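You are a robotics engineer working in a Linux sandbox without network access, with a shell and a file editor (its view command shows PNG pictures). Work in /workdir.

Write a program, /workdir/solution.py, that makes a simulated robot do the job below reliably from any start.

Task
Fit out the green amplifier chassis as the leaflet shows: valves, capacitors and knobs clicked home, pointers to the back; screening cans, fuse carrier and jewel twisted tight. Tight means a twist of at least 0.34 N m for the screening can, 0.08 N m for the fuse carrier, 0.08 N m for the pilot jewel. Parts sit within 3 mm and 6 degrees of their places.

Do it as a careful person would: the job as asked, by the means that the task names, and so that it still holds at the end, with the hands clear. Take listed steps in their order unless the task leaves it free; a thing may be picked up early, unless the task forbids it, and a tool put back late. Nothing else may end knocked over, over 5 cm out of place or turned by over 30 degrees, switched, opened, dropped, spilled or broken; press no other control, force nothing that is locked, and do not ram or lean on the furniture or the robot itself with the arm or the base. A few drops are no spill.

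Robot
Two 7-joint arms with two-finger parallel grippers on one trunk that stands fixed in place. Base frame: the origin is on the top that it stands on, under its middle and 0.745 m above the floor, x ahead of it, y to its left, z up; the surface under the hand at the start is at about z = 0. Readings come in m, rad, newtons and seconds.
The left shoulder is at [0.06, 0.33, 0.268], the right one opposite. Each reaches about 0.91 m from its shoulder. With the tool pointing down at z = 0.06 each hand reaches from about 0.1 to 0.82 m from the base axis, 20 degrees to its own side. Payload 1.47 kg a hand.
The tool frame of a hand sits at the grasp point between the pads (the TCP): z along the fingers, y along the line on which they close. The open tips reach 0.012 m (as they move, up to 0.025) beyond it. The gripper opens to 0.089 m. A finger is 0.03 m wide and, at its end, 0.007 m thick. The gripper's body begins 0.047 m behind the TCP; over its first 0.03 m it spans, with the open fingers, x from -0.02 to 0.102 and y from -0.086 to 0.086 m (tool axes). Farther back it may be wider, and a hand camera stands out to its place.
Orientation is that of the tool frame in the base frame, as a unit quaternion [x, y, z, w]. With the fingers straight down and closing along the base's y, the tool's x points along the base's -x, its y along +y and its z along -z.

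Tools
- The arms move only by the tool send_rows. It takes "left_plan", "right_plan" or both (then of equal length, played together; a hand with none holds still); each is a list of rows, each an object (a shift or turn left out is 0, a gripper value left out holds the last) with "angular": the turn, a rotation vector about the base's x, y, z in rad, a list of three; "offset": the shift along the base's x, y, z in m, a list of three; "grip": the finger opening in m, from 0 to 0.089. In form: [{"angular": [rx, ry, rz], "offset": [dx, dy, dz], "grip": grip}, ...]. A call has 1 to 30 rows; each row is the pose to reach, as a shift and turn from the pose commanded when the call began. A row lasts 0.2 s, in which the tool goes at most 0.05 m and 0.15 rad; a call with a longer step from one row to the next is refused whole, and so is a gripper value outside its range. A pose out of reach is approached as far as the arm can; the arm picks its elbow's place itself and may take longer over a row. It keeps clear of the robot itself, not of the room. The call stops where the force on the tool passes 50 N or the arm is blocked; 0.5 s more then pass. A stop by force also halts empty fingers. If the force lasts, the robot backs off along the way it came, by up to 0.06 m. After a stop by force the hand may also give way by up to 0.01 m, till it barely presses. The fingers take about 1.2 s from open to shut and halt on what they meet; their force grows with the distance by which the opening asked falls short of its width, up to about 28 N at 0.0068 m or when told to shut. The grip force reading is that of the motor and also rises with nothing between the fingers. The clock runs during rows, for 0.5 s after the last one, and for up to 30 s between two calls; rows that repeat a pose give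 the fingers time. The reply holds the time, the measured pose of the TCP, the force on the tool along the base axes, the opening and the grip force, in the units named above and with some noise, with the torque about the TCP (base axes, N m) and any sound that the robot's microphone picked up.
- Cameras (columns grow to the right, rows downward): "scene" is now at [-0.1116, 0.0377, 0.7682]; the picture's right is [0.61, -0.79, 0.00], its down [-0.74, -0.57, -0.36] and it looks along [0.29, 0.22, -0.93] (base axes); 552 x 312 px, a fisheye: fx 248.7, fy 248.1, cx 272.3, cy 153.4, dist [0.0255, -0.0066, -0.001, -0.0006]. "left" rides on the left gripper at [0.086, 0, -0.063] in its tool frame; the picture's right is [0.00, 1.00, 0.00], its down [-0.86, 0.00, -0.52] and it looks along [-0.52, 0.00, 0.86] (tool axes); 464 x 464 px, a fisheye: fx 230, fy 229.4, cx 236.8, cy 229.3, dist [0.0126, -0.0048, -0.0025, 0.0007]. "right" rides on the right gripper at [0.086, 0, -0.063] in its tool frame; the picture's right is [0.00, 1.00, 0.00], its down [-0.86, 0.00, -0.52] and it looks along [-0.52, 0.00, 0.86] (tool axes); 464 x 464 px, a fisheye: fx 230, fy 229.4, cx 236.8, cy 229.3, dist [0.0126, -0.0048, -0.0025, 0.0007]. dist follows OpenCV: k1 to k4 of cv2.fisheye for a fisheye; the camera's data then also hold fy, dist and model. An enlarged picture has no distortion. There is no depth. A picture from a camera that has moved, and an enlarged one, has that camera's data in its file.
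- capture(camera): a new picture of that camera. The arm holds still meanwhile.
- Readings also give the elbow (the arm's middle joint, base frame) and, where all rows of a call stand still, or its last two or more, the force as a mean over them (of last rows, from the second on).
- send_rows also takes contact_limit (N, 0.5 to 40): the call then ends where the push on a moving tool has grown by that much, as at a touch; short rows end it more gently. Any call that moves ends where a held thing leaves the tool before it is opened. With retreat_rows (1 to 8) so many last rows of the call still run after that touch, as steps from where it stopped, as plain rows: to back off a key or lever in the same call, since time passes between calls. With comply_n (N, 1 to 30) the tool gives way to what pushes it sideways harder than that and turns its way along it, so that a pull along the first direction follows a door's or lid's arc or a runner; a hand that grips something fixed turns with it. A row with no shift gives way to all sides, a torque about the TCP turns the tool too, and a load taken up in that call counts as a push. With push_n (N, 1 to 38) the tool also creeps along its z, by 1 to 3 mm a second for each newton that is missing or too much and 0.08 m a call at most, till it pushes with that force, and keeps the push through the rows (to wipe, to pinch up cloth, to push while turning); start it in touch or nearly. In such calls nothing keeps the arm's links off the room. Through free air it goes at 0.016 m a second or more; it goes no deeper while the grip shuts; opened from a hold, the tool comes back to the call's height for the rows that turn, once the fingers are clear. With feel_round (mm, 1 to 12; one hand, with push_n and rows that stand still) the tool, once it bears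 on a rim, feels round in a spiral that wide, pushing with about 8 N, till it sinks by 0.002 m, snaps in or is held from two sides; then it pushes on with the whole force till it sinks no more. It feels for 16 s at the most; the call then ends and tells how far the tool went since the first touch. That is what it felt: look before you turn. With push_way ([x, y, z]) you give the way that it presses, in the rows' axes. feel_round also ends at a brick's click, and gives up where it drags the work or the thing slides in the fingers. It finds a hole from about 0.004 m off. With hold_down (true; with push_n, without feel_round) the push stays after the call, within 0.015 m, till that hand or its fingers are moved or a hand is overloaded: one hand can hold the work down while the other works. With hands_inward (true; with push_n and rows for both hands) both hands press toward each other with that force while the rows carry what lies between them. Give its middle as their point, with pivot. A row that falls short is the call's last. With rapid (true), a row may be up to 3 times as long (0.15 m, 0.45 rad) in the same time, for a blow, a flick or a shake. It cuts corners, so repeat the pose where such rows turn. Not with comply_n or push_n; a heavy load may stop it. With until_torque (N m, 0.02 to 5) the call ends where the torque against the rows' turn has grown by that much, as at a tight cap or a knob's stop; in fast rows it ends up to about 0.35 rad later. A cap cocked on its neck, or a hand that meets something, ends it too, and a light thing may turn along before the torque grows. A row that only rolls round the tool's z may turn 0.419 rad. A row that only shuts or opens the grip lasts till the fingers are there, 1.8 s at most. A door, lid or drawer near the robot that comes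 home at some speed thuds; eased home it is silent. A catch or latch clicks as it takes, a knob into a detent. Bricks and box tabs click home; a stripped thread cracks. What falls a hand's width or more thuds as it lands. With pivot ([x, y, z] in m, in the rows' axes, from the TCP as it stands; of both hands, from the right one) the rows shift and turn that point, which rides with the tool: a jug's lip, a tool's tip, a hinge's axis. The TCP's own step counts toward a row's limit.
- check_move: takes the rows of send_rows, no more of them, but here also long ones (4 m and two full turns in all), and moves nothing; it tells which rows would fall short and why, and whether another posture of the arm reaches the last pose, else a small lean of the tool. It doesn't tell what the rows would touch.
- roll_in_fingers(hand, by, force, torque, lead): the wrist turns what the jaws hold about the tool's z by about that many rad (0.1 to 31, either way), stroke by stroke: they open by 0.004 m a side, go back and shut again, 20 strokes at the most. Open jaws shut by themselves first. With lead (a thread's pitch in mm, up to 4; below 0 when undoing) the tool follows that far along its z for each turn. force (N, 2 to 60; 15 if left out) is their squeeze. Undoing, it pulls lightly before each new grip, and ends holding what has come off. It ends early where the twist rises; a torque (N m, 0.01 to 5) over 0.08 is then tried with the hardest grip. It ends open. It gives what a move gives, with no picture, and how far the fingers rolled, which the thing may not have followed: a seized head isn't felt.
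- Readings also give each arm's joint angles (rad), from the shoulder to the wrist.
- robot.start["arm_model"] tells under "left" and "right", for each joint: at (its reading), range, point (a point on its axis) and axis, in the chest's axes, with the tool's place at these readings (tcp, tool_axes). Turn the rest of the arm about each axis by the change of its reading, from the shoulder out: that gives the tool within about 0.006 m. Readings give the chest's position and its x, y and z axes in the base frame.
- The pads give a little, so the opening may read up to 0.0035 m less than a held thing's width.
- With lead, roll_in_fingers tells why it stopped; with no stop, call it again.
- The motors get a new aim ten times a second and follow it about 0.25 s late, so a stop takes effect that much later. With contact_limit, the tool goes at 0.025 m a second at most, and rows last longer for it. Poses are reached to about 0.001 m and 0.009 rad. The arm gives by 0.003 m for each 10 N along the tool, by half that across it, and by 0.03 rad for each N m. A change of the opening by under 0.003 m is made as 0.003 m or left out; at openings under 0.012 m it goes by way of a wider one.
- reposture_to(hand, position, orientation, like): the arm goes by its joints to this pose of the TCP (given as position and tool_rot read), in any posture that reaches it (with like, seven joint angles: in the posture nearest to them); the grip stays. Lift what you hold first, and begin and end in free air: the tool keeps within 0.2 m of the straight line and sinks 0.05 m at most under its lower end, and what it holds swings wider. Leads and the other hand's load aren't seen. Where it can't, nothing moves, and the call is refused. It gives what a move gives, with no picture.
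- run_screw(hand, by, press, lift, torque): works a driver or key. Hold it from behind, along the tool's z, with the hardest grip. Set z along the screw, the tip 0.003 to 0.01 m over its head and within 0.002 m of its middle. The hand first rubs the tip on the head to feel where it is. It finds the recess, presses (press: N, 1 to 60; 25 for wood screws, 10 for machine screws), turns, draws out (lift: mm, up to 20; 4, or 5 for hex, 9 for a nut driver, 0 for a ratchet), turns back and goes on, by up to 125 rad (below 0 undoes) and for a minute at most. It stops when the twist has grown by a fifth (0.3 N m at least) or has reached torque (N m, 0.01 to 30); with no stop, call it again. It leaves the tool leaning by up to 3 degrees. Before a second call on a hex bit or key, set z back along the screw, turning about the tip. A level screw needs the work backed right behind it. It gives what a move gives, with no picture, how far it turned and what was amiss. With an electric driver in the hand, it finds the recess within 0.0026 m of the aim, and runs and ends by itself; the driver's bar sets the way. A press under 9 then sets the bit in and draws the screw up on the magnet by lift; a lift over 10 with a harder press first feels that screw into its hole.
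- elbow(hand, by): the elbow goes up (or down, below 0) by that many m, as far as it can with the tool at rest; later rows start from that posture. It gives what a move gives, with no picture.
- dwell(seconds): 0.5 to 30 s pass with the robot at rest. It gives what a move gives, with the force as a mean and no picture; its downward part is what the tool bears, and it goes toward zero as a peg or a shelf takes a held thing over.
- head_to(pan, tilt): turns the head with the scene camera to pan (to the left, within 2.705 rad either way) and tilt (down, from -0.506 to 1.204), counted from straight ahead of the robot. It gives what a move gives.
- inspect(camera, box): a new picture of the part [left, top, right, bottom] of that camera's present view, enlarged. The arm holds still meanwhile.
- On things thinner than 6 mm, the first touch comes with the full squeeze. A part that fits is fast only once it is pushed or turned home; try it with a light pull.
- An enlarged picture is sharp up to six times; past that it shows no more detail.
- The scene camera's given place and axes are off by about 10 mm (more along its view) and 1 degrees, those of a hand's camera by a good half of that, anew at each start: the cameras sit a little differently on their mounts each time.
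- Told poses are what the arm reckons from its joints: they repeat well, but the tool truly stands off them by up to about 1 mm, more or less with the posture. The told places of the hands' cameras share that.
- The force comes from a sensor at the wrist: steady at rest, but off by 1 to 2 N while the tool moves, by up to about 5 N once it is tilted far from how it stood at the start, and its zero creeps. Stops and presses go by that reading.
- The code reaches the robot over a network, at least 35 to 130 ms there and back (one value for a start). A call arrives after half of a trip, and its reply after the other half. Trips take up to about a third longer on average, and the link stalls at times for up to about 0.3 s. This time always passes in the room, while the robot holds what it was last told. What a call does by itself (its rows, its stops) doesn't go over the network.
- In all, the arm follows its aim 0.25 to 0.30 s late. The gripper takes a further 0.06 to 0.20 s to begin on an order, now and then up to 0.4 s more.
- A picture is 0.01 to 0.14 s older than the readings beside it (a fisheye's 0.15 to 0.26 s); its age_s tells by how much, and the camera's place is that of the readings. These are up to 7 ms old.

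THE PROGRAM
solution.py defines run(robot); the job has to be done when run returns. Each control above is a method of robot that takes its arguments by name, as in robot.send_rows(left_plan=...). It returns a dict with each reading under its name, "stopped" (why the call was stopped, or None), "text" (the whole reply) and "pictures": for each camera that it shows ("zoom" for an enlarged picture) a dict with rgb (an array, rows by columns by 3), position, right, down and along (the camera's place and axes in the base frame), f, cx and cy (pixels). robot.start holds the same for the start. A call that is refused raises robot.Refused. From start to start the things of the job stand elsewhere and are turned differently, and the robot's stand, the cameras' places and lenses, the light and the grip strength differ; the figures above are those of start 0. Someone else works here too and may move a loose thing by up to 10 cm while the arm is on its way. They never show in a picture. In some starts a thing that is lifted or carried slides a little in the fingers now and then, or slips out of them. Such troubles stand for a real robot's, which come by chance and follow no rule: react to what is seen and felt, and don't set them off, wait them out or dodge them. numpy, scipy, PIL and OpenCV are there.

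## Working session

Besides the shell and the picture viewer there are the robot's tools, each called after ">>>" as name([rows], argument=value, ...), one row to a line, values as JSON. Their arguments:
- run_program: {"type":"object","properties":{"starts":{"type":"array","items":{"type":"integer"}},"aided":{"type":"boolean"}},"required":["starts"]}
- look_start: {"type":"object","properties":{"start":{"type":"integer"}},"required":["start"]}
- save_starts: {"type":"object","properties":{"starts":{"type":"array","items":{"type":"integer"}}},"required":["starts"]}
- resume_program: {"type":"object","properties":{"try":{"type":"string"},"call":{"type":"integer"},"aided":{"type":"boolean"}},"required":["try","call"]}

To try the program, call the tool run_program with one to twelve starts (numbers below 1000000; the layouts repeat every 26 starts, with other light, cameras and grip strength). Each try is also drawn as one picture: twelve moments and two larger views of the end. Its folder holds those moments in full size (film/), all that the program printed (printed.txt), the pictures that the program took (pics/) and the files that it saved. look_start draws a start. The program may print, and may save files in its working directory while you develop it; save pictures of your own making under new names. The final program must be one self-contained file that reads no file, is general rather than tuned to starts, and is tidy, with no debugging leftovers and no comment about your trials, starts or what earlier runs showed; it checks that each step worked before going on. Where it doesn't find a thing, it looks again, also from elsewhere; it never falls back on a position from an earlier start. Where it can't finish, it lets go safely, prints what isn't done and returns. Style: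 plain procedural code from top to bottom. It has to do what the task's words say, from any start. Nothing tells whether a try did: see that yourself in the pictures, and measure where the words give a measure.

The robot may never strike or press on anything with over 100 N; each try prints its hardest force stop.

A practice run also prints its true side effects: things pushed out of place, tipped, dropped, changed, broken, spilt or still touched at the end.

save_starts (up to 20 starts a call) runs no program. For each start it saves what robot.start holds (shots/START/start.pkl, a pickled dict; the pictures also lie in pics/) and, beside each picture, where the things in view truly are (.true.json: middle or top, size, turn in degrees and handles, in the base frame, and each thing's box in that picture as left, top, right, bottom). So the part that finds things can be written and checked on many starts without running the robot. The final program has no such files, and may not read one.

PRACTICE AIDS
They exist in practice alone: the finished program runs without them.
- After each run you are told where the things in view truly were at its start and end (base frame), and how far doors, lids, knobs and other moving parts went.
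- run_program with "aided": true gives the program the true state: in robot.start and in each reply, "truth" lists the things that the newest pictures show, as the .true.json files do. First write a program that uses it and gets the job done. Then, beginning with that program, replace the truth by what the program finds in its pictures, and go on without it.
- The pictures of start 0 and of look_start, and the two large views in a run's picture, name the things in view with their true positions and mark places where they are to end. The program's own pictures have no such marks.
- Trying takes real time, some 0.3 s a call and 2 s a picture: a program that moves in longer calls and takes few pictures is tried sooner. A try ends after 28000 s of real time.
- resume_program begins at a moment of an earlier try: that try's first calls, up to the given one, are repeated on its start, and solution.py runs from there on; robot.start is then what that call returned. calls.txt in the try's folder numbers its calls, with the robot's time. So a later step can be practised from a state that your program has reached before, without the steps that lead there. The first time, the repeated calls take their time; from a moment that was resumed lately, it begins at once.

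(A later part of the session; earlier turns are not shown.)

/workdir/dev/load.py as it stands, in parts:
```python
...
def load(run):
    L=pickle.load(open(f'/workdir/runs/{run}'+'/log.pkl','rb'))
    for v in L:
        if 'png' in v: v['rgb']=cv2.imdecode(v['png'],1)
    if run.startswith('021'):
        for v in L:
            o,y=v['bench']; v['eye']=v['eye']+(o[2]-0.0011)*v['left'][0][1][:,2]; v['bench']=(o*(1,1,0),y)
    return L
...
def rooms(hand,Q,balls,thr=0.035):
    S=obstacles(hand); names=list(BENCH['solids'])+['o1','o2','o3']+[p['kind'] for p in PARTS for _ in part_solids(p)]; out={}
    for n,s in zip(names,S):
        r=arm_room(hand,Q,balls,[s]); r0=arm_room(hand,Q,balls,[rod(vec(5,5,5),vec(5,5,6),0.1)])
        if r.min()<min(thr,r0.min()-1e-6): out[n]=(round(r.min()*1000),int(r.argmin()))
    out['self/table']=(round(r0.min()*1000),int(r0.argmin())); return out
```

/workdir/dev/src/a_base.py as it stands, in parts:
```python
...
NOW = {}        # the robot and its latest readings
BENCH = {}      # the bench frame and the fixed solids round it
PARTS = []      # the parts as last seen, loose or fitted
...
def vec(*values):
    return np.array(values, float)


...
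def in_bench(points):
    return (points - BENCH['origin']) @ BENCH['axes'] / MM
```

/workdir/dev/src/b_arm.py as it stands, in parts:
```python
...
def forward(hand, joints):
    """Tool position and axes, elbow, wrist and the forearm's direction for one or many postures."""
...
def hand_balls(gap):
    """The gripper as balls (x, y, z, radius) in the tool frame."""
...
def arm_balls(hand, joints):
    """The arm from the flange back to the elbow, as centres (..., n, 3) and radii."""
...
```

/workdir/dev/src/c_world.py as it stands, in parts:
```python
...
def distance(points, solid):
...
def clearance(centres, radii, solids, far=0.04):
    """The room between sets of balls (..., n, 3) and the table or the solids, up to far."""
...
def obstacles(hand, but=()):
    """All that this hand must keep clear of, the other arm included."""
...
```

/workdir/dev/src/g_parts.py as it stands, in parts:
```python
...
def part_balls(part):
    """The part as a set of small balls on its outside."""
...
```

>>> run_program(starts=[0,1,3,8,5,6,7], aided=true)

```text
start 0: the program ran to its end; ended at 687 s after 295 calls; force stops 0; side effects: none; picture: runs/023_start0/film.png
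truly, at the start (base frame, m): brown-footed valve middle [0.793, 0.419, 0.027], turned 89.0 degrees; black-footed valve middle [0.525, 0.5, 0.028], turned -37.0 degrees; black-footed valve middle [0.367, 0.5, 0.016], turned 17.0 degrees; small glass valve middle [0.66, 0.361, 0.049], turned -135.0 degrees; screening can middle [0.593, 0.18, 0.021], turned 55.0 degrees; small glass valve middle [0.61, 0.411, 0.049], turned -135.0 degrees; screening can middle [0.24, -0.022, 0.027], turned -35.0 degrees; small glass valve middle [0.561, 0.46, 0.049], turned -135.0 degrees; screening can middle [0.072, 0.001, 0.015], turned 24.0 degrees; tall can capacitor middle [0.77, 0.497, 0.029], turned -149.0 degrees; tall can capacitor middle [0.695, 0.557, 0.029], turned -77.0 degrees; pointer knob middle [0.318, -0.102, 0.009], turned -57.0 degrees; pointer knob middle [0.29, -0.001, 0.023], turned 27.0 degrees; pointer knob middle [0.215, -0.072, 0.023], turned 72.0 degrees; pointer knob middle [0.138, 0.198, 0.009], turned 18.0 degrees; fuse carrier middle [0.225, 0.099, 0.024], turned -41.0 degrees
truly, at the end (base frame, m): brown-footed valve middle [0.793, 0.419, 0.027], turned 89.0 degrees; black-footed valve middle [0.525, 0.5, 0.028], turned -37.0 degrees; black-footed valve middle [0.367, 0.5, 0.016], turned 17.0 degrees; small glass valve middle [0.66, 0.361, 0.049], turned -135.0 degrees; screening can middle [0.593, 0.18, 0.021], turned 55.0 degrees; small glass valve middle [0.61, 0.411, 0.049], turned -135.0 degrees; screening can middle [0.24, -0.022, 0.027], turned -35.0 degrees; small glass valve middle [0.561, 0.46, 0.049], turned -135.0 degrees; screening can middle [0.072, 0.001, 0.015], turned 24.0 degrees; tall can capacitor middle [0.77, 0.497,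 0.029], turned -149.0 degrees; tall can capacitor middle [0.695, 0.557, 0.029], turned -77.0 degrees; pointer knob middle [0.318, -0.102, 0.009], turned -57.0 degrees; pointer knob middle [0.29, -0.001, 0.023], turned 27.0 degrees; pointer knob middle [0.215, -0.072, 0.023], turned 72.0 degrees; pointer knob middle [0.138, 0.198, 0.009], turned 18.0 degrees; fuse carrier middle [0.225, 0.099, 0.024], turned -41.0 degrees
start 0

start 1: the program ran to its end; ended at 1201 s after 676 calls; force stops 0; side effects: none; picture: runs/023_start1/film.png
truly, at the start (base frame, m): brown-footed valve middle [0.734, 0.475, 0.028], turned 24.0 degrees; black-footed valve middle [0.436, 0.43, 0.027], turned 60.0 degrees; black-footed valve middle [0.581, 0.581, 0.027], turned -112.0 degrees; small glass valve middle [0.66, 0.361, 0.049], turned -135.0 degrees; screening can middle [0.457, -0.05, 0.015], turned 131.0 degrees; small glass valve middle [0.61, 0.411, 0.049], turned -135.0 degrees; screening can middle [0.223, 0.086, 0.027], turned 175.0 degrees; small glass valve middle [0.561, 0.46, 0.049], turned -135.0 degrees; screening can middle [0.216, 0.287, 0.015], turned -116.0 degrees; tall can capacitor middle [0.799, 0.466, 0.029], turned -132.0 degrees; tall can capacitor middle [0.719, 0.563, 0.028], turned 71.0 degrees; pointer knob middle [0.294, -0.078, 0.023], turned -17.0 degrees; pointer knob middle [0.162, -0.069, 0.009], turned 38.0 degrees; pointer knob middle [0.273, -0.027, 0.023], turned 104.0 degrees; pointer knob middle [0.121, 0.167, 0.011], turned -117.0 degrees; fuse carrier middle [0.224, 0.152, 0.024], turned 48.0 degrees
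truly, at the end (base frame, m): brown-footed valve middle [0.734, 0.475, 0.028], turned 24.0 degrees; black-footed valve middle [0.436, 0.43, 0.027], turned 60.0 degrees; black-footed valve middle [0.581, 0.581, 0.027], turned -112.0 degrees; screening can middle [0.457, -0.05, 0.015], turned 131.0 degrees; small glass valve middle [0.61, 0.411, 0.049], turned -135.0 degrees; screening can middle [0.223, 0.086, 0.027], turned 175.0 degrees; small glass valve middle [0.561, 0.46, 0.049], turned -135.0 degrees; screening can middle [0.216, 0.287, 0.015], turned -116.0 degrees; tall can capacitor middle [0.799, 0.466, 0.029], turned -132.0 degrees; tall can capacitor middle [0.719, 0.563, 0.028], turned 71.0 degrees; pointer knob middle [0.294, -0.078, 0.023], turned -17.0 degrees; pointer knob middle [0.162, -0.069, 0.009], turned 38.0 degrees; pointer knob middle [0.273, -0.027, 0.023], turned 104.0 degrees; pointer knob middle [0.121, 0.167, 0.011], turned -117.0 degrees; fuse carrier middle [0.224, 0.152, 0.024], turned 48.0 degrees; pilot jewel middle [0.332, -0.012, 0.024], turned -49.0 degrees
start 1

start 3: the program ran to its end; ended at 574 s after 397 calls; force stops 0; side effects: none; picture: runs/023_start3/film.png
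truly, at the start (base frame, m): brown-footed valve middle [0.872, 0.532, 0.016], turned -142.0 degrees; black-footed valve middle [0.658, 0.459, 0.06], turned -135.0 degrees; black-footed valve middle [0.462, 0.51, 0.023], turned 97.0 degrees; small glass valve middle [0.66, 0.361, 0.049], turned -135.0 degrees; screening can middle [0.531, 0.109, 0.015], turned -76.0 degrees; small glass valve middle [0.61, 0.411, 0.049], turned -135.0 degrees; screening can middle [0.33, -0.03, 0.027], turned -69.0 degrees; small glass valve middle [0.561, 0.46, 0.049], turned -135.0 degrees; screening can middle [0.209, 0.327, 0.015], turned -21.0 degrees; tall can capacitor middle [0.818, 0.236, 0.018], turned -63.0 degrees; tall can capacitor middle [0.717, 0.587, 0.025], turned 58.0 degrees; pointer knob middle [0.214, -0.091, 0.011], turned 30.0 degrees; pointer knob middle [0.275, -0.071, 0.023], turned -135.0 degrees; pointer knob middle [0.225, 0.079, 0.023], turned -127.0 degrees; pointer knob middle [0.099, 0.178, 0.011], turned 14.0 degrees; fuse carrier middle [0.252, 0.47, 0.012], turned -72.0 degrees
truly, at the end (base frame, m): black-footed valve middle [0.658, 0.459, 0.06], turned -135.0 degrees; black-footed valve middle [0.275, 0.509, 0.016], turned -6.0 degrees; screening can middle [0.531, 0.109, 0.015], turned -76.0 degrees; small glass valve middle [0.61, 0.411, 0.049], turned -135.0 degrees; screening can middle [0.331, -0.033, 0.026], turned -67.0 degrees; small glass valve middle [0.561, 0.46, 0.049], turned -135.0 degrees; screening can middle [0.209, 0.327, 0.015], turned -21.0 degrees; tall can capacitor middle [0.429, 0.607, 0.018], turned -42.0 degrees; pointer knob middle [0.214, -0.091, 0.011], turned 30.0 degrees; pointer knob middle [0.275,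 -0.071, 0.023], turned -135.0 degrees; pointer knob middle [0.225, 0.079, 0.023], turned -127.0 degrees; pointer knob middle [0.099, 0.178, 0.011], turned 14.0 degrees; fuse carrier middle [0.233, 0.526, 0.012], turned -78.0 degrees; pilot jewel middle [0.203, -0.035, 0.024], turned -152.0 degrees; teal t-shirt middle [0.69, 0.784, 0.044], its own corners (two of the hem, then the upper outer ends) [[0.629, 0.712, 0.004], [0.684, 0.805, 0.002], [0.724, 0.636, 0.012], [0.599, 0.777, 0.001]], the middle of its top edge [0.791, 0.839, 0.005], 12% lying open; chassis board middle [0.443, 0.264, 0.016], turned -135.0 degrees
start 3
The capacitor slipped out of the fingers.

start 8: the program ran to its end; ended at 837 s after 571 calls; force stops 0; side effects: none; picture: runs/023_start8/film.png
truly, at the start (base frame, m): brown-footed valve middle [0.741, 0.455, 0.028], turned 50.0 degrees; black-footed valve middle [0.5, 0.552, 0.022], turned 84.0 degrees; black-footed valve middle [0.372, 0.481, 0.016], turned -17.0 degrees; small glass valve middle [0.66, 0.361, 0.049], turned -135.0 degrees; screening can middle [0.424, -0.008, 0.015], turned -27.0 degrees; small glass valve middle [0.61, 0.411, 0.049], turned -135.0 degrees; screening can middle [0.296, 0.097, 0.047], turned -135.0 degrees; small glass valve middle [0.561, 0.46, 0.049], turned -135.0 degrees; screening can middle [0.153, 0.233, 0.015], turned 139.0 degrees; tall can capacitor middle [0.676, 0.516, 0.03], turned -129.0 degrees; tall can capacitor middle [0.872, 0.594, 0.018], turned 67.0 degrees; pointer knob middle [0.327, 0.049, 0.023], turned 40.0 degrees; pointer knob middle [0.322, -0.004, 0.023], turned -131.0 degrees; pointer knob middle [0.181, 0.026, 0.023], turned -39.0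 degrees; pointer knob middle [0.124, 0.177, 0.011], turned 108.0 degrees; fuse carrier middle [0.105, 0.09, 0.024], turned 73.0 degrees
truly, at the end (base frame, m): black-footed valve middle [0.5, 0.552, 0.022], turned 84.0 degrees; black-footed valve middle [0.372, 0.481, 0.016], turned -17.0 degrees; screening can middle [0.424, -0.008, 0.015], turned -27.0 degrees; small glass valve middle [0.61, 0.411, 0.049], turned -135.0 degrees; screening can middle [0.296, 0.097, 0.047], turned -135.0 degrees; small glass valve middle [0.561, 0.46, 0.049], turned -135.0 degrees; screening can middle [0.153, 0.233, 0.015], turned 139.0 degrees; tall can capacitor middle [0.676, 0.516, 0.03], turned -129.0 degrees; pointer knob middle [0.327, 0.049, 0.023], turned 40.0 degrees; pointer knob middle [0.324, -0.001, 0.023], turned -132.0 degrees; pointer knob middle [0.181, 0.026, 0.023], turned -39.0 degrees; pointer knob middle [0.124, 0.177, 0.011], turned 108.0 degrees; fuse carrier middle [0.105, 0.09, 0.024], turned 73.0 degrees; pilot jewel middle [0.329, -0.066, 0.012], turned 138.0 degrees; green amplifier chassis middle [0.457, 0.25, 0.067], turned -135.0 degrees; leaflet middle [0.655, 0.053, 0.133], turned -135.0 degrees
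start 8

start 5: the program ran to its end; ended at 950 s after 620 calls; force stops 0; side effects: none; picture: runs/023_start5/film.png
truly, at the start (base frame, m): brown-footed valve middle [0.739, 0.463, 0.028], turned 44.0 degrees; black-footed valve middle [0.393, 0.393, 0.028], turned 14.0 degrees; black-footed valve middle [0.442, 0.453, 0.027], turned 107.0 degrees; small glass valve middle [0.66, 0.361, 0.049], turned -135.0 degrees; screening can middle [0.545, 0.117, 0.014], turned 87.0 degrees; small glass valve middle [0.61, 0.411, 0.049], turned -135.0 degrees; screening can middle [0.339, 0.082, 0.027], turned -16.0 degrees; small glass valve middle [0.561, 0.46, 0.049], turned -135.0 degrees; screening can middle [0.256, 0.212, 0.027], turned -68.0 degrees; tall can capacitor middle [0.84, 0.456, 0.018], turned -71.0 degrees; tall can capacitor middle [0.719, 0.542, 0.029], turned 69.0 degrees; pointer knob middle [0.236, 0.045, 0.023], turned -143.0 degrees; pointer knob middle [0.196, -0.043, 0.023], turned -81.0 degrees; pointer knob middle [0.142, -0.019, 0.011], turned -130.0 degrees; pointer knob middle [0.066, 0.116, 0.009], turned 100.0 degrees; fuse carrier middle [0.242, 0.311, 0.012], turned -134.0 degrees
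truly, at the end (base frame, m): brown-footed valve middle [0.739, 0.463, 0.028], turned 44.0 degrees; black-footed valve middle [0.393, 0.393, 0.028], turned 14.0 degrees; black-footed valve middle [0.442, 0.453, 0.027], turned 107.0 degrees; small glass valve middle [0.66, 0.361, 0.049], turned -135.0 degrees; screening can middle [0.39, 0.566, 0.014], turned 134.0 degrees; small glass valve middle [0.61, 0.411, 0.049], turned -135.0 degrees; screening can middle [0.423, 0.228, 0.099], turned -130.0 degrees; small glass valve middle [0.561, 0.46, 0.049], turned -135.0 degrees; screening can middle [0.39, 0.195, 0.099], turned 109.0 degrees; tall can capacitor middle [0.84, 0.456, 0.018], turned -71.0 degrees; tall can capacitor middle [0.719, 0.542, 0.029], turned 69.0 degrees; pointer knob middle [0.236, 0.045, 0.023], turned -143.0 degrees; pointer knob middle [0.196, -0.043, 0.023], turned -81.0 degrees; pointer knob middle [0.142, -0.019, 0.011], turned -130.0 degrees; pointer knob middle [0.066, 0.116, 0.009], turned 100.0 degrees; fuse carrier middle [0.242, 0.311, 0.012], turned -134.0 degrees
start 5

start 6: the program ran to its end; ended at 1037 s after 689 calls; force stops 0; side effects: none; picture: runs/023_start6/film.png
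truly, at the start (base frame, m): brown-footed valve middle [0.796, 0.404, 0.025], turned -6.0 degrees; black-footed valve middle [0.563, 0.553, 0.028], turned 119.0 degrees; black-footed valve middle [0.423, 0.416, 0.028], turned 110.0 degrees; small glass valve middle [0.66, 0.361, 0.049], turned -135.0 degrees; screening can middle [0.504, 0.065, 0.014], turned -7.0 degrees; small glass valve middle [0.61, 0.411, 0.049], turned -135.0 degrees; screening can middle [0.304, -0.018, 0.027], turned 100.0 degrees; small glass valve middle [0.561, 0.46, 0.049], turned -135.0 degrees; screening can middle [0.278, 0.277, 0.027], turned 127.0 degrees; tall can capacitor middle [0.766, 0.519, 0.028], turned 35.0 degrees; tall can capacitor middle [0.722, 0.569, 0.026], turned 13.0 degrees; pointer knob middle [0.21, -0.085, 0.014], turned -21.0 degrees; pointer knob middle [0.334, 0.041, 0.023], turned -20.0 degrees; pointer knob middle [0.195, 0.021, 0.023], turned -44.0 degrees; pointer knob middle [0.13, 0.182, 0.009], turned 6.0 degrees; fuse carrier middle [0.253, 0.212, 0.024], turned -120.0 degrees
truly, at the end (base frame, m): black-footed valve middle [0.563, 0.553, 0.028], turned 119.0 degrees; black-footed valve middle [0.423, 0.416, 0.028], turned 110.0 degrees; small glass valve middle [0.66, 0.361, 0.049], turned -135.0 degrees; screening can middle [0.504, 0.065, 0.014], turned -7.0 degrees; small glass valve middle [0.61, 0.411, 0.049], turned -135.0 degrees; screening can middle [0.423, 0.228, 0.099], turned 123.0 degrees; small glass valve middle [0.561, 0.46, 0.049], turned -135.0 degrees; screening can middle [0.358, 0.163, 0.099], turned -88.0 degrees; tall can capacitor middle [0.768, 0.518, 0.027], turned 16.0 degrees; tall can capacitor middle [0.723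, 0.57, 0.026], turned 13.0 degrees; pointer knob middle [0.21, -0.085, 0.014], turned -21.0 degrees; pointer knob middle [0.334, 0.041, 0.023], turned -20.0 degrees; pointer knob middle [0.195, 0.021, 0.023], turned -44.0 degrees; pointer knob middle [0.13, 0.182, 0.009], turned 6.0 degrees; fuse carrier middle [0.253, 0.212, 0.024], turned -120.0 degrees; pilot jewel middle [0.353, 0.088, 0.024], turned -110.0 degrees
start 6

start 7: the program ran to its end; ended at 1021 s after 695 calls; force stops 0; side effects: none; picture: runs/023_start7/film.png
truly, at the start (base frame, m): brown-footed valve middle [0.738, 0.469, 0.028], turned -165.0 degrees; black-footed valve middle [0.414, 0.456, 0.024], turned 93.0 degrees; black-footed valve middle [0.609, 0.508, 0.06], turned -135.0 degrees; small glass valve middle [0.66, 0.361, 0.049], turned -135.0 degrees; screening can middle [0.603, 0.181, 0.017], turned -73.0 degrees; small glass valve middle [0.61, 0.411, 0.049], turned -135.0 degrees; screening can middle [0.065, -0.05, 0.015], turned -161.0 degrees; small glass valve middle [0.561, 0.46, 0.049], turned -135.0 degrees; screening can middle [0.057, 0.125, 0.015], turned 159.0 degrees; tall can capacitor middle [0.798, 0.401, 0.026], turned -62.0 degrees; tall can capacitor middle [0.726, 0.596, 0.017], turned 85.0 degrees; pointer knob middle [0.331, -0.03, 0.023], turned -146.0 degrees; pointer knob middle [0.268, -0.083, 0.023], turned -5.0 degrees; pointer knob middle [0.178, 0.023, 0.023], turned -35.0 degrees; pointer knob middle [0.302, 0.358, 0.011], turned -109.0 degrees; fuse carrier middle [0.143, 0.135, 0.024], turned 92.0 degrees
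truly, at the end (base frame, m): brown-footed valve middle [0.737, 0.469, 0.028], turned -167.0 degrees; black-footed valve middle [0.414, 0.456, 0.024], turned 93.0 degrees; black-footed valve middle [0.609, 0.508, 0.06], turned -135.0 degrees; screening can middle [0.423, 0.228, 0.099], turned 14.0 degrees; small glass valve middle [0.61, 0.411, 0.049], turned -135.0 degrees; screening can middle [0.064, -0.051, 0.014], turned -162.0 degrees; small glass valve middle [0.561, 0.46, 0.049], turned -135.0 degrees; screening can middle [0.138, -0.083, 0.014], turned -1.0 degrees; tall can capacitor middle [0.726, 0.596, 0.017], turned 85.0 degrees; pointer knob middle [0.331, -0.03, 0.023], turned -147.0 degrees; pointer knob middle [0.268, -0.083, 0.023], turned -5.0 degrees; pointer knob middle [0.178, 0.023, 0.023], turned -35.0 degrees; pointer knob middle [0.302, 0.358, 0.011], turned -109.0 degrees; fuse carrier middle [0.143, 0.135, 0.024], turned 92.0 degrees; pilot jewel middle [0.235, -0.048, 0.024], turned -45.0 degrees
start 7
```

```bash
cd /workdir; cat > dev/t13.py <<'EOF'
exec(open('/workdir/dev/load.py').read())
for s in (0,1,3,8,5,6,7):
    SW,P=pickle.load(open(f'/workdir/runs/023_start{s}/sw.pkl','rb'))
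    W=[w for w in SW if w['np']>0] or SW
    print(s,len(W),'refused',sum(not w['ok'] for w in W),'by depth',[(d,sum(w['depth']==d for w in W),sum(w['depth']==d and not w['ok'] for w in W)) for d in (0,1,2,3,4,9)])
EOF
python3 dev/t13.py; for s in 5 6 7; do grep -A2 MODE runs/023_start$s/dbg.txt | grep -v "^--" | cut -c1-220| head -40; done
```

```text
0 264 refused 15 by depth [(0, 241, 3), (1, 6, 3), (2, 5, 3), (3, 5, 3), (4, 4, 3), (9, 3, 0)]
1 455 refused 50 by depth [(0, 372, 10), (1, 19, 10), (2, 19, 10), (3, 19, 10), (4, 16, 10), (9, 10, 0)]
3 160 refused 33 by depth [(0, 98, 15), (1, 32, 9), (2, 18, 3), (3, 6, 1), (4, 2, 1), (9, 4, 4)]
8 326 refused 73 by depth [(0, 192, 31), (1, 60, 21), (2, 42, 10), (3, 19, 4), (4, 7, 3), (9, 6, 4)]
5 162 refused 21 by depth [(0, 162, 21), (1, 0, 0), (2, 0, 0), (3, 0, 0), (4, 0, 0), (9, 0, 0)]
6 223 refused 31 by depth [(0, 223, 31), (1, 0, 0), (2, 0, 0), (3, 0, 0), (4, 0, 0), (9, 0, 0)]
7 253 refused 32 by depth [(0, 253, 32), (1, 0, 0), (2, 0, 0), (3, 0, 0), (4, 0, 0), (9, 0, 0)]
 293  380.3 MODE 0 rep 0 ({'yaw': -41.0, 'tilt': 0}, 102.0) grip 27.6
 295  384.2   -> -1.74 tq 0.32 [-0.8, 1.2, 4.0] None  ({'yaw': -130.0, 'tilt': 0}, 99.0) 
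 297  385.9   open ({'yaw': -130.0, 'tilt': 0}, 99.0)
 302  394.2 MODE 0 rep 1 ({'yaw': -130.0, 'tilt': 0}, 99.0) grip 27.8
 303  397.1   STOP send_rows stopped in row 8 (left hand): the torque grew by the amount asked; the commanded pose is now the measured one
 304  397.1   -> -0.67 tq -0.03 [-0.8, -1.8, 0.3] stopped in row 8 (left hand): the torque grew by the amount asked; the commanded pose is now the measured one  ({'yaw': -130.0, 'tilt': 0}, 99.0) 
 311  405.3 MODE 0 rep 2 ({'yaw': -130.0, 'tilt': 0}, 99.0) grip 28.3
 313  410.4   -> -1.74 tq 0.32 [-1.6, 0.6, 4.7] None  ({'yaw': -130.0, 'tilt': 0}, 99.0) 
 315  411.9   open ({'yaw': -130.0, 'tilt': 0}, 99.0)
 345  461.4 MODE 1 rep 0 ({'yaw': -161.0, 'tilt': 0}, 102.0) grip 27.5
 347  481.1   -> -0.37 tq 0.00 [-0.3, 0.2, -0.1] None  ({'yaw': 109.0, 'tilt': 0}, 99.0) an, tilt: [0.501, 0.998] | fingers rolled: 2.496 | strokes: 3
 349  482.1   open ({'yaw': 109.0, 'tilt': 0}, 99.0)
 354  488.8 MODE 1 rep 1 ({'yaw': 109.0, 'tilt': 0}, 99.0) grip 28.1
 356  517.2   -> -0.41 tq 0.00 [0.0, 0.1, -0.3] None  ({'yaw': 109.0, 'tilt': 0}, 99.0) an, tilt: [0.501, 0.998] | fingers rolled: 2.496 | strokes: 4
 358  518.5   open ({'yaw': 109.0, 'tilt': 0}, 99.0)
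 363  525.0 MODE 1 rep 2 ({'yaw': 109.0, 'tilt': 0}, 99.0) grip 27.5
 365  545.5   -> -1.69 tq -0.02 [-0.1, 0.0, -0.6] None  ({'yaw': 109.0, 'tilt': 0}, 99.0) an, tilt: [0.501, 0.998] | fingers rolled: 2.496 | strokes: 3
 367  546.8   open ({'yaw': 109.0, 'tilt': 0}, 99.0)
 256  324.3 MODE 1 rep 0 ({'yaw': -147.0, 'tilt': 0}, 102.0) grip 27.8
 258  343.1   -> -1.67 tq 0.00 [-0.4, 0.3, 0.0] None  ({'yaw': 123.0, 'tilt': 0}, 99.0) an, tilt: [0.501, 1.0] | fingers rolled: 2.496 | strokes: 3
 260  344.4   open ({'yaw': 123.0, 'tilt': 0}, 99.0)
 265  352.0 MODE 1 rep 1 ({'yaw': 123.0, 'tilt': 0}, 99.0) grip 27.9
 267  372.2   -> -1.61 tq 0.01 [-0.7, 0.1, 0.0] None  ({'yaw': 123.0, 'tilt': 0}, 99.0) an, tilt: [0.501, 1.0] | fingers rolled: 2.496 | strokes: 3
 269  373.3   open ({'yaw': 123.0, 'tilt': 0}, 99.0)
 274  381.4 MODE 1 rep 2 ({'yaw': 123.0, 'tilt': 0}, 99.0) grip 28.3
 276  401.5   -> -1.6 tq 0.00 [-0.3, 0.3, 0.3] None  ({'yaw': 123.0, 'tilt': 0}, 99.0) an, tilt: [0.501, 1.0] | fingers rolled: 2.496 | strokes: 3
 278  402.6   open ({'yaw': 123.0, 'tilt': 0}, 99.0)
 666 1008.1 MODE 2 rep 0 ({'yaw': 2.0, 'tilt': 0}, 102.0) grip 28.0
 668 1010.2   -> -1.75 tq 0.36 [1.5, 1.2, 1.9] None  ({'yaw': -83.0, 'tilt': 0}, 99.0) 
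 670 1011.5   open ({'yaw': -83.0, 'tilt': 0}, 99.0)
 675 1019.5 MODE 2 rep 1 ({'yaw': -83.0, 'tilt': 0}, 99.0) grip 28.1
 677 1022.0   -> -1.75 tq 0.05 [-0.6, -0.3, 0.2] None  ({'yaw': -88.0, 'tilt': 0}, 99.0) 
 679 1023.1   open ({'yaw': -88.0, 'tilt': 0}, 99.0)
 684 1031.4 MODE 2 rep 2 ({'yaw': -88.0, 'tilt': 0}, 99.0) grip 27.8
 686 1033.9   -> -1.75 tq 0.05 [-1.4, 2.7, 1.0] None  ({'yaw': -88.0, 'tilt': 0}, 99.0) 
 688 1035.3   open ({'yaw': -88.0, 'tilt': 0}, 99.0)
 340  460.8 MODE 2 rep 0 ({'yaw': 104.0, 'tilt': 0}, 102.0) grip 27.9
 342  462.9   -> -1.74 tq 0.15 [0.3, -1.5, 2.5] None  ({'yaw': 14.0, 'tilt': 0}, 99.0) 
 344  464.2   open ({'yaw': 14.0, 'tilt': 0}, 99.0)
 349  471.6 MODE 2 rep 1 ({'yaw': 14.0, 'tilt': 0}, 99.0) grip 28.2
 351  474.2   -> -1.75 tq 0.10 [-0.6, -0.6, 0.2] None  ({'yaw': 14.0, 'tilt': 0}, 99.0) 
 353  475.3   open ({'yaw': 14.0, 'tilt': 0}, 99.0)
 358  483.5 MODE 2 rep 2 ({'yaw': 14.0, 'tilt': 0}, 99.0) grip 27.5
 360  486.0   -> -1.74 tq 0.09 [0.2, -0.4, -0.4] None  ({'yaw': 14.0, 'tilt': 0}, 99.0) 
 362  487.3   open ({'yaw': 14.0, 'tilt': 0}, 99.0)
```

```bash
cd /workdir; cat > dev/t13.py <<'EOF'
exec(open('/workdir/dev/load.py').read())
def setup(P):
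    B,Pa,qr=pickle.loads(P); BENCH.clear(); BENCH.update(B); PARTS[:]=Pa; NOW['right_joint angles']=qr; BENCH['solids'].pop('all parts',None)
def bl(w):
    b=hand_balls(w['gap']); return np.vstack([b,part_balls(w['held'])]) if w['held'] else b
def line(q,w):
    p,R=forward('left',q)[:2]
    return '%s p%s tilt %.0f %s'%(q.round(2),in_bench(p).round(),np.degrees(np.arccos(-R[2,2])),rooms('left',q[None],bl(w),0.03))
if __name__=='__main__':
  for s in (0,1):
    SW,P=pickle.load(open(f'/workdir/runs/023_start{s}/sw.pkl','rb')); setup(P[0])
    W=[w for w in SW if w['np']>0]
    for i,w in enumerate(W):
        if w['depth']==4 and not w['ok']:
            g=[x for x in W[:i] if x['depth']==0][-1]
            print(s,'dq %.2f'%np.abs(w['q0']-w['q']).max(),'goal' if np.allclose(g['q'],w['q']) else 'mid',line(w['q'],w))
EOF
python3 dev/t13.py
```

```text
0 dq 0.13 mid [ 0.51 -0.01  0.86  1.91  0.59  1.31 -2.2 ] p[584. -12. 307.] tilt 32 {('right', 'shoulder'): (14, 0), 'o1': (12, 0), 'self/table': (40, 0)}
0 dq 0.03 mid [ 0.28 -0.07  1.17  2.85  1.46 -1.04 -0.28] p[188.  30. 226.] tilt 66 {'self/table': (40, 0)}
0 dq 0.11 mid [ 0.31 -1.14  1.33  2.11  1.07  1.28  1.61] p[ 679. -158.  208.] tilt 15 {'self/table': (40, 0)}
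1 dq 0.08 goal [-0.17 -0.5   0.76  2.71 -2.43 -0.95 -0.54] p[ 299. -137.  141.] tilt 13 {('left', 'shoulder'): (10, 0), 'self/table': (40, 0)}
1 dq 0.07 mid [-0.2  -0.79  1.38  2.71 -2.63 -0.96  1.81] p[ 264. -214.   94.] tilt 24 {('left', 'column'): (26, 0), ('left', 'shoulder'): (9, 0), 'self/table': (40, 0)}
1 dq 0.04 mid [-1.62 -0.82  0.75  2.78 -2.46 -0.92  2.59] p[  31. -281.  144.] tilt 11 {('left', 'shoulder'): (21, 0), 'self/table': (40, 0)}
1 dq 0.10 goal [-0.62 -0.62  0.91  2.78 -2.33 -1.05  2.36] p[ 252. -143.  128.] tilt 12 {('left', 'shoulder'): (30, 0), 'self/table': (40, 0)}
1 dq 0.11 goal [ 0.29 -0.44 -0.13  2.85 -0.19  1.43 -0.54] p[ 130. -267.  115.] tilt 41 {('left', 'column'): (13, 0), ('left', 'shoulder'): (8, 0), 'self/table': (40, 0)}
1 dq 0.23 mid [-0.9  -0.88  1.11  2.95  0.98  1.02 -1.4 ] p[  62. -166.   67.] tilt 2 {'pole': (22, 0), ('left', 'shoulder'): (9, 0), 'self/table': (40, 0)}
1 dq 0.09 mid [-1.09 -0.35  1.06  2.78 -2.4  -0.83  0.42] p[ 183. -155.   87.] tilt 14 {'chassis': (26, 0), 'self/table': (40, 0)}
1 dq 0.12 goal [ 1.21  0.39  0.4   1.99 -0.65  1.81 -2.02] p[350. -12. 159.] tilt 62 {'pole': (14, 0), ('right', 'shoulder'): (14, 0), 'o3': (26, 0), 'self/table': (40, 0)}
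1 dq 0.07 goal [-0.1  -1.13  1.13  2.94  0.94  1.42  0.93] p[ 252. -158.   76.] tilt 13 {('left', 'shoulder'): (11, 0), 'fuse': (18, 0), 'self/table': (40, 0)}
1 dq 0.11 mid [-0.31 -0.83  1.16  2.93  0.78  1.42  1.23] p[ 241. -212.   60.] tilt 31 {'board': (17, 0), ('left', 'column'): (22, 0), ('left', 'shoulder'): (14, 0), 'self/table': (24, 0)}
```

```bash
cd /workdir; cat > dev/t14.py <<'EOF'
exec(open('/workdir/dev/t13.py').read().split("if __name__")[0])
def feats(Q,w):
    b=hand_balls(w['gap']); pos,ax,el,wr,al=forward('left',Q); T=pos[:,None]+b[:,:3]@ax.transpose(0,2,1); A,ra=arm_balls('left',Q); S=BENCH['solids']; f={}
    own=[S['left',k] for k in('shoulder','column','foot')]; oth=[S[k] for k in S if 'pole' in str(k) or k in('bracket','head') or (isinstance(k,tuple) and k[0]=='right')]
    ob=obstacles('left'); n=len(S); other_arm=ob[n:n+3]; room=[s for s in ob if not any(s is x for x in own+oth+other_arm)]
    c=lambda C,r,sol:np.min([distance(C.reshape(-1,3),s).reshape(C.shape[:2])-r for s in sol],0)
    f['tool-own']=c(T,b[:,3],own).min(1); f['flange-own']=c(A[:,:2],ra[:2],own).min(1); f['wrist-own']=c(A[:,2:3],ra[2:3],own).min(1); f['fore-own']=c(A[:,3:7],ra[3:7],own).min(1)
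    f['all-oth']=np.minimum(c(T,b[:,3],oth).min(1),c(A,ra,oth).min(1)); f['all-arm2']=np.minimum(c(T,b[:,3],other_arm).min(1),c(A,ra,other_arm).min(1))
    f['tool-room']=clearance(T,b[:,3],room,0.1); f['arm-room']=clearance(A,ra,room,0.1)
    f['q6']=(Q[:,5]+1.5)/10; f['q4']=(3.05-Q[:,3])/10
    if w['held']:
        h=part_balls(w['held']); H=pos[:,None]+h[:,:3]@ax.transpose(0,2,1); f['held-room']=clearance(H,h[:,3],room,0.1); f['held-own']=c(H,h[:,3],own+oth).min(1)
    return {k:v*1000 for k,v in f.items()}
if __name__=='__main__':
  for group in ((0,1),(3,),(8,)):
    OK=[];BAD=[]
    for s in group:
        SW,P=pickle.load(open(f'/workdir/runs/023_start{s}/sw.pkl','rb')); setup(P[0]); W=[w for w in SW if w['np']>0]
        for i,w in enumerate(W):
            Q=w['q0']+np.linspace(0,1,12)[:,None]*((w['q1'] if w['ok'] else w['q'])-w['q0']); f=feats(Q,w)
            if w['ok']: OK.append({k:v[-1] for k,v in f.items()})
            elif w['depth']>=3 or not(any(x['depth']>w['depth'] and not x['ok'] for x in W[i+1:i+3])): BAD.append((w['depth'],np.abs(w['q']-w['q0']).max(),f,w))
    K=list(OK[0]); print(group,K)
    for pc in (0,2,10): print(' ok pc',pc,[int(np.percentile([o[k] for o in OK],pc)) for k in K])
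    for d,dq,f,w in BAD:
        if d>=4 or len(group)==1: print('  d%d dq %.2f'%(d,dq),' '.join('%s %d/%d/%d'%(k,f[k][0],f[k].min(),f[k][-1]) for k in K if f[k].min()<(45 if 'held' in k else 32) or (k=='q6' and f[k].min()<70)))
EOF
python3 dev/t14.py
```

```text
(0, 1) ['tool-own', 'flange-own', 'wrist-own', 'fore-own', 'all-oth', 'all-arm2', 'tool-room', 'arm-room', 'q6', 'q4']
 ok pc 0 [9, 7, 10, 5, 2, 14, 6, 23, 1, 4]
 ok pc 2 [14, 26, 20, 16, 17, 44, 12, 81, 44, 12]
 ok pc 10 [29, 65, 45, 38, 45, 134, 29, 100, 69, 19]
  d4 dq 0.13 all-oth 15/13/13 all-arm2 15/12/12
  d4 dq 0.03 q6 48/46/46 q4 21/19/19
  d4 dq 0.11 
  d4 dq 0.08 tool-own 25/10/10 q6 58/54/54
  d4 dq 0.07 tool-own 14/9/9 q6 53/53/54
  d4 dq 0.04 tool-own 33/24/24 flange-own 26/21/21 q6 59/57/57 q4 28/26/26
  d4 dq 0.10 tool-own 45/29/29 q6 54/45/45 q4 28/27/27
  d4 dq 0.11 tool-own 29/7/7 q4 20/20/20
  d4 dq 0.23 wrist-own 28/25/25 fore-own 12/9/9 all-oth 38/22/22 q4 12/10/10
  d4 dq 0.09 tool-room 25/24/26 q6 65/65/67 q4 27/26/26
  d4 dq 0.12 all-oth 24/13/13 all-arm2 37/25/25
  d4 dq 0.07 wrist-own 24/22/22 fore-own 11/10/10 tool-room 23/18/18 q4 11/10/10
  d4 dq 0.11 tool-own 27/22/22 wrist-own 33/31/31 fore-own 15/14/14 tool-room 18/16/16 q4 12/11/11
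(3,) ['tool-own', 'flange-own', 'wrist-own', 'fore-own', 'all-oth', 'all-arm2', 'tool-room', 'arm-room', 'q6', 'q4', 'held-room', 'held-own']
 ok pc 0 [13, 9, 10, 13, 14, 74, 12, 24, 44, 5, 7, 15]
 ok pc 2 [17, 32, 21, 15, 25, 111, 21, 72, 59, 11, 11, 31]
 ok pc 10 [49, 54, 38, 36, 67, 179, 31, 100, 97, 17, 28, 63]
  d2 dq 0.39 
  d1 dq 0.40 
  d0 dq 0.76 
  d1 dq 0.62 all-oth 31/31/115 held-own 43/39/134
  d1 dq 0.89 tool-own 75/15/15 held-own 90/15/15
  d0 dq 1.15 flange-own 249/29/29 wrist-own 181/25/25 fore-own 172/26/26 q4 69/15/15
  d1 dq 0.57 flange-own 28/28/102 wrist-own 25/25/87 fore-own 26/26/81 q4 15/15/37
  d0 dq 1.13 
  d3 dq 0.20 tool-own 33/21/21 q6 66/63/63 held-room 29/21/21
  d4 dq 0.11 tool-own 26/21/21 q6 64/63/63 held-room 24/21/21
  d9 dq 0.03 tool-own 26/25/25 q6 64/63/63 held-room 24/24/28
  d9 dq 0.18 tool-own 26/16/16 q6 64/53/53 held-room 25/25/47
  d9 dq 0.18 tool-own 26/16/16 q6 64/53/53 held-room 25/25/47
  d9 dq 0.18 tool-own 26/16/16 q6 64/53/53 held-room 25/25/47
  d1 dq 1.63 
  d0 dq 0.81 flange-own 18/18/87 fore-own 21/21/33 q4 15/15/19
  d0 dq 0.81 
  d0 dq 2.38 tool-room 100/24/24 q4 48/23/23 held-room 77/36/36
  d1 dq 0.83 wrist-own 28/28/42 fore-own 25/25/35 q4 15/15/20
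  d2 dq 0.68 
(8,) ['tool-own', 'flange-own', 'wrist-own', 'fore-own', 'all-oth', 'all-arm2', 'tool-room', 'arm-room', 'q6', 'q4', 'held-room', 'held-own']
 ok pc 0 [8, 9, 9, 6, 9, 19, 6, 9, 15, 3, 6, 22]
 ok pc 2 [18, 33, 21, 17, 24, 48, 9, 78, 37, 10, 13, 56]
 ok pc 10 [42, 73, 40, 34, 56, 114, 27, 100, 100, 18, 30, 78]
  d2 dq 0.49 
  d1 dq 0.89 q4 30/25/25
  d0 dq 4.22 tool-room 100/16/16 q4 26/26/32 held-room 100/19/19
  d0 dq 1.73 q6 194/21/21
  d2 dq 0.59 
  d2 dq 0.76 
  d0 dq 1.87 flange-own 219/26/26 tool-room 95/30/39 q6 22/22/84 q4 95/29/29 held-room 100/37/37
  d2 dq 0.52 
  d1 dq 1.05 q6 128/54/54 q4 29/28/28
  d0 dq 1.12 q6 54/54/167 q4 28/28/36 held-room 93/42/75
  d0 dq 1.21 q6 159/38/38
  d0 dq 0.98 
  d0 dq 4.04 tool-room 40/31/45 held-room 48/34/47
  d1 dq 1.09 q4 50/31/31
  d2 dq 0.56 tool-room 49/31/36 q4 30/21/21 held-room 56/28/30
  d1 dq 0.69 q4 21/21/30
  d1 dq 0.51 
  d1 dq 0.80 flange-own 164/20/20 fore-own 118/30/30 tool-room 100/12/12 q4 52/19/19 held-room 100/8/8
  d0 dq 1.09 flange-own 19/19/225 fore-own 29/29/145 tool-room 12/12/100 q4 18/18/64 held-room 8/8/100
  d3 dq 0.04 all-oth 24/24/24
  d4 dq 0.07 all-oth 24/24/24
  d9 dq 0.01 all-oth 24/24/24
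  d9 dq 0.06 all-oth 25/25/26
  d9 dq 0.07 all-oth 25/25/27
  d9 dq 0.07 all-oth 25/25/27
  d3 dq 0.58 
  d1 dq 0.68 
  d3 dq 0.05 tool-own 26/26/27 all-oth 28/28/28 q4 25/25/30
  d4 dq 0.03 tool-own 27/27/27 all-oth 28/28/28 q4 27/27/30
  d1 dq 0.88 fore-own 82/22/22 tool-room 100/26/26 q4 34/16/16 held-room 100/23/23
  d0 dq 0.94 fore-own 22/22/110 tool-room 25/25/100 q4 16/16/49 held-room 23/20/100
  d0 dq 1.60 fore-own 109/21/21 q4 49/15/15 held-room 100/33/78
  d0 dq 1.31 q4 31/24/24 held-room 98/40/40
  d1 dq 1.13 q4 28/28/31
  d2 dq 0.85 
  d1 dq 1.00 
  d3 dq 0.25 fore-own 19/19/21 tool-room 23/12/12 q4 13/12/12 held-room 22/11/11
  d4 dq 0.12 fore-own 19/19/20 tool-room 23/16/16 q4 13/13/13 held-room 22/16/16
  d1 dq 2.04 tool-own 50/25/55 wrist-own 27/27/55 fore-own 8/8/33 all-oth 13/13/64 q4 8/8/19 held-own 31/31/77
```

```bash
cd /workdir; cat > dev/t15.py <<'EOF'
exec(open('/workdir/dev/t14.py').read().split("if __name__")[0])
R=[]
for s in (3,8):
    SW,P=pickle.load(open(f'/workdir/runs/023_start{s}/sw.pkl','rb')); setup(P[0]); W=[w for w in SW if w['np']>0 and w['held']]
    for i,w in enumerate(W):
        Q=w['q0']+np.linspace(0,1,30)[:,None]*(w['q']-w['q0']); p,A=forward('left',Q)[:2]; g=A[:,2,:]
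        ang=lambda a,b:np.degrees(np.arccos((a@b).clip(-1,1)))
        tilt=ang(g,vec(0,0,-1))
        R.append((w['ok'],np.abs(w['q']-w['q0']).max(),ang(g,g[0]).max(),ang(g[-1:],g[0])[0],np.minimum(ang(g,g[0]),ang(g,g[-1])).max(),tilt.max()-max(tilt[0],tilt[-1]),tilt[0],tilt[-1],w['depth'],np.abs(w['q1']-w['q']).max()))
R=np.array(R,float); ok=R[:,0]>0
for c,n in ((1,'dq'),(2,'max from start'),(3,'end from start'),(4,'from both'),(5,'tilt excess'),(7,'tilt end')):
    print(n,'ok',np.percentile(R[ok,c],[10,50,90,97,100]).round(1),'bad',np.percentile(R[~ok,c],[0,10,25,50,90]).round(1))
for lo,hi in ((0,10),(10,15),(15,20),(20,25),(25,30),(30,40),(40,60),(60,180)):
    m=(R[:,2]>=lo)&(R[:,2]<hi); print(lo,hi,m.sum(),(~ok&m).sum())
print(R[~ok&(R[:,1]>0.35)][:40,1:9].round(0))
EOF
python3 dev/t15.py
```

```text
Traceback (most recent call last):
  File "/workdir/dev/t15.py", line 1, in <module>
    exec(open('/workdir/dev/t14.py').read().split("if __name__")[0])
    ~~~~^^^^^^^^^^^^^^^^^^^^^^^^^^^^^^^^^^^^^^^^^^^^^^^^^^^^^^^^^^^^
  File "<string>", line 1
    exec(open('/workdir/dev/t13.py').read().split("
                                                  ^
SyntaxError: unterminated string literal (detected at line 1)
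```

```bash
cd /workdir; python3 - <<'EOF'
a=open('dev/t13.py').read().split("if __name__")[0]; b=open('dev/t14.py').read().split('\n',1)[1].split("if __name__")[0]
open('dev/sw.py','w').write(a+b)
s=open('dev/t15.py').read().split('\n',1)[1]; open('dev/t15.py','w').write("exec(open('/workdir/dev/sw.py').read())\n"+s)
EOF
python3 dev/t15.py
```

```text
dq ok [0.3 0.8 2.1 3.  5. ] bad [0.  0.1 0.5 1.  2.3]
max from start ok [  0.6  30.7  67.5  94.5 126. ] bad [ 0.   0.2 17.4 36.7 86.3]
end from start ok [  0.2  30.5  66.4  94.5 126. ] bad [ 0.   0.2 10.3 34.7 83.7]
from both ok [ 0.5 16.3 38.9 53.3 69.8] bad [ 0.   0.1  9.4 19.2 55.9]
tilt excess ok [ 0.   0.   0.1  1.6 10.6] bad [0.  0.  0.  0.  4.8]
tilt end ok [ 6.8 38.5 63.9 76.5 95. ] bad [ 4.  15.  30.9 46.  68. ]
0 10 87 23
10 15 25 3
15 20 40 3
20 25 36 7
25 30 33 2
30 40 71 20
40 60 103 16
60 180 91 32
[[  2.  87.  87.  47.   0.  40.  68.   0.]
 [  1.  65.  65.  33.   0.  53.  68.   1.]
 [  0.  38.  38.  19.   0.  63.  68.   2.]
 [  1.  56.  56.  32.   0.  69.  23.   0.]
 [  0.  30.  30.  15.   0.  69.  53.   1.]
 [  1.  79.  79.  39.   1.  95.  78.   0.]
 [  1.  53.  53.  33.   0.  24.  58.   0.]
 [  1.  39.  39.  19.   0.  21.  58.   1.]
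 [  2.  66.  55.  56.   0.  59.  54.   0.]
 [  1.  55.  55.  30.   0.   1.  54.   1.]
 [  1.  14.   5.  14.  14.  61.  56.   0.]
 [  1.  59.  59.  35.   0.  56.  94.   0.]
 [  1.  32.  32.  16.   0.  56.  57.   1.]
 [  1.  32.  32.  16.   0.  53.  22.   0.]
 [  2.  31.  31.  17.   0.  22.  15.   0.]
 [  1.  20.  20.  10.   0.   7.  15.   1.]
 [  0.  11.  11.   5.   0.   4.  15.   2.]
 [  3. 109. 109.  60.   0.  86.  39.   0.]
 [  2.  66.  66.  33.   0.  74.  39.   1.]
 [  1.  33.  33.  16.   0.  35.  46.   0.]
 [  1.  44.  44.  24.   0.  57.  14.   0.]
 [  2.  21.  21.  10.   5.  47.  26.   0.]
 [  2.  34.  34.  19.   1.  49.  26.   0.]
 [  1.  10.  10.   5.   1.  49.  41.   1.]
 [  3.  70.  70.  52.   0.  33.  40.   0.]
 [  1.  42.  42.  23.   2.  33.  37.   1.]
 [  1.  22.  22.  11.   0.  33.  39.   2.]
 [  2.  77.  73.  69.   0.  12.  73.   0.]
 [  1.  84.  84.  45.   0.  49.  73.   1.]
 [  0.  47.  47.  23.   0.  67.  73.   2.]
 [  2.  43.  41.  38.   5.  11.  48.   0.]
 [  1.  44.  44.  24.   4.  45.  48.   1.]
 [  4.  45.  44.  41.   0.  10.  36.   0.]
 [  2.  91.  91.  44.   0.  50.  75.   0.]
 [  2.  69.  68.  47.   0.  71.   4.   0.]
 [  1.  42.  42.  22.   0.  71.  52.   1.]
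 [  1.  21.  21.  10.   0.  71.  68.   2.]
 [  3.  88.  88.  62.   5.  46.  42.   0.]
 [  2.  67.  67.  35.   0.  50.  42.   1.]
 [  1.  34.  34.  17.   0.  50.  46.   2.]]
```

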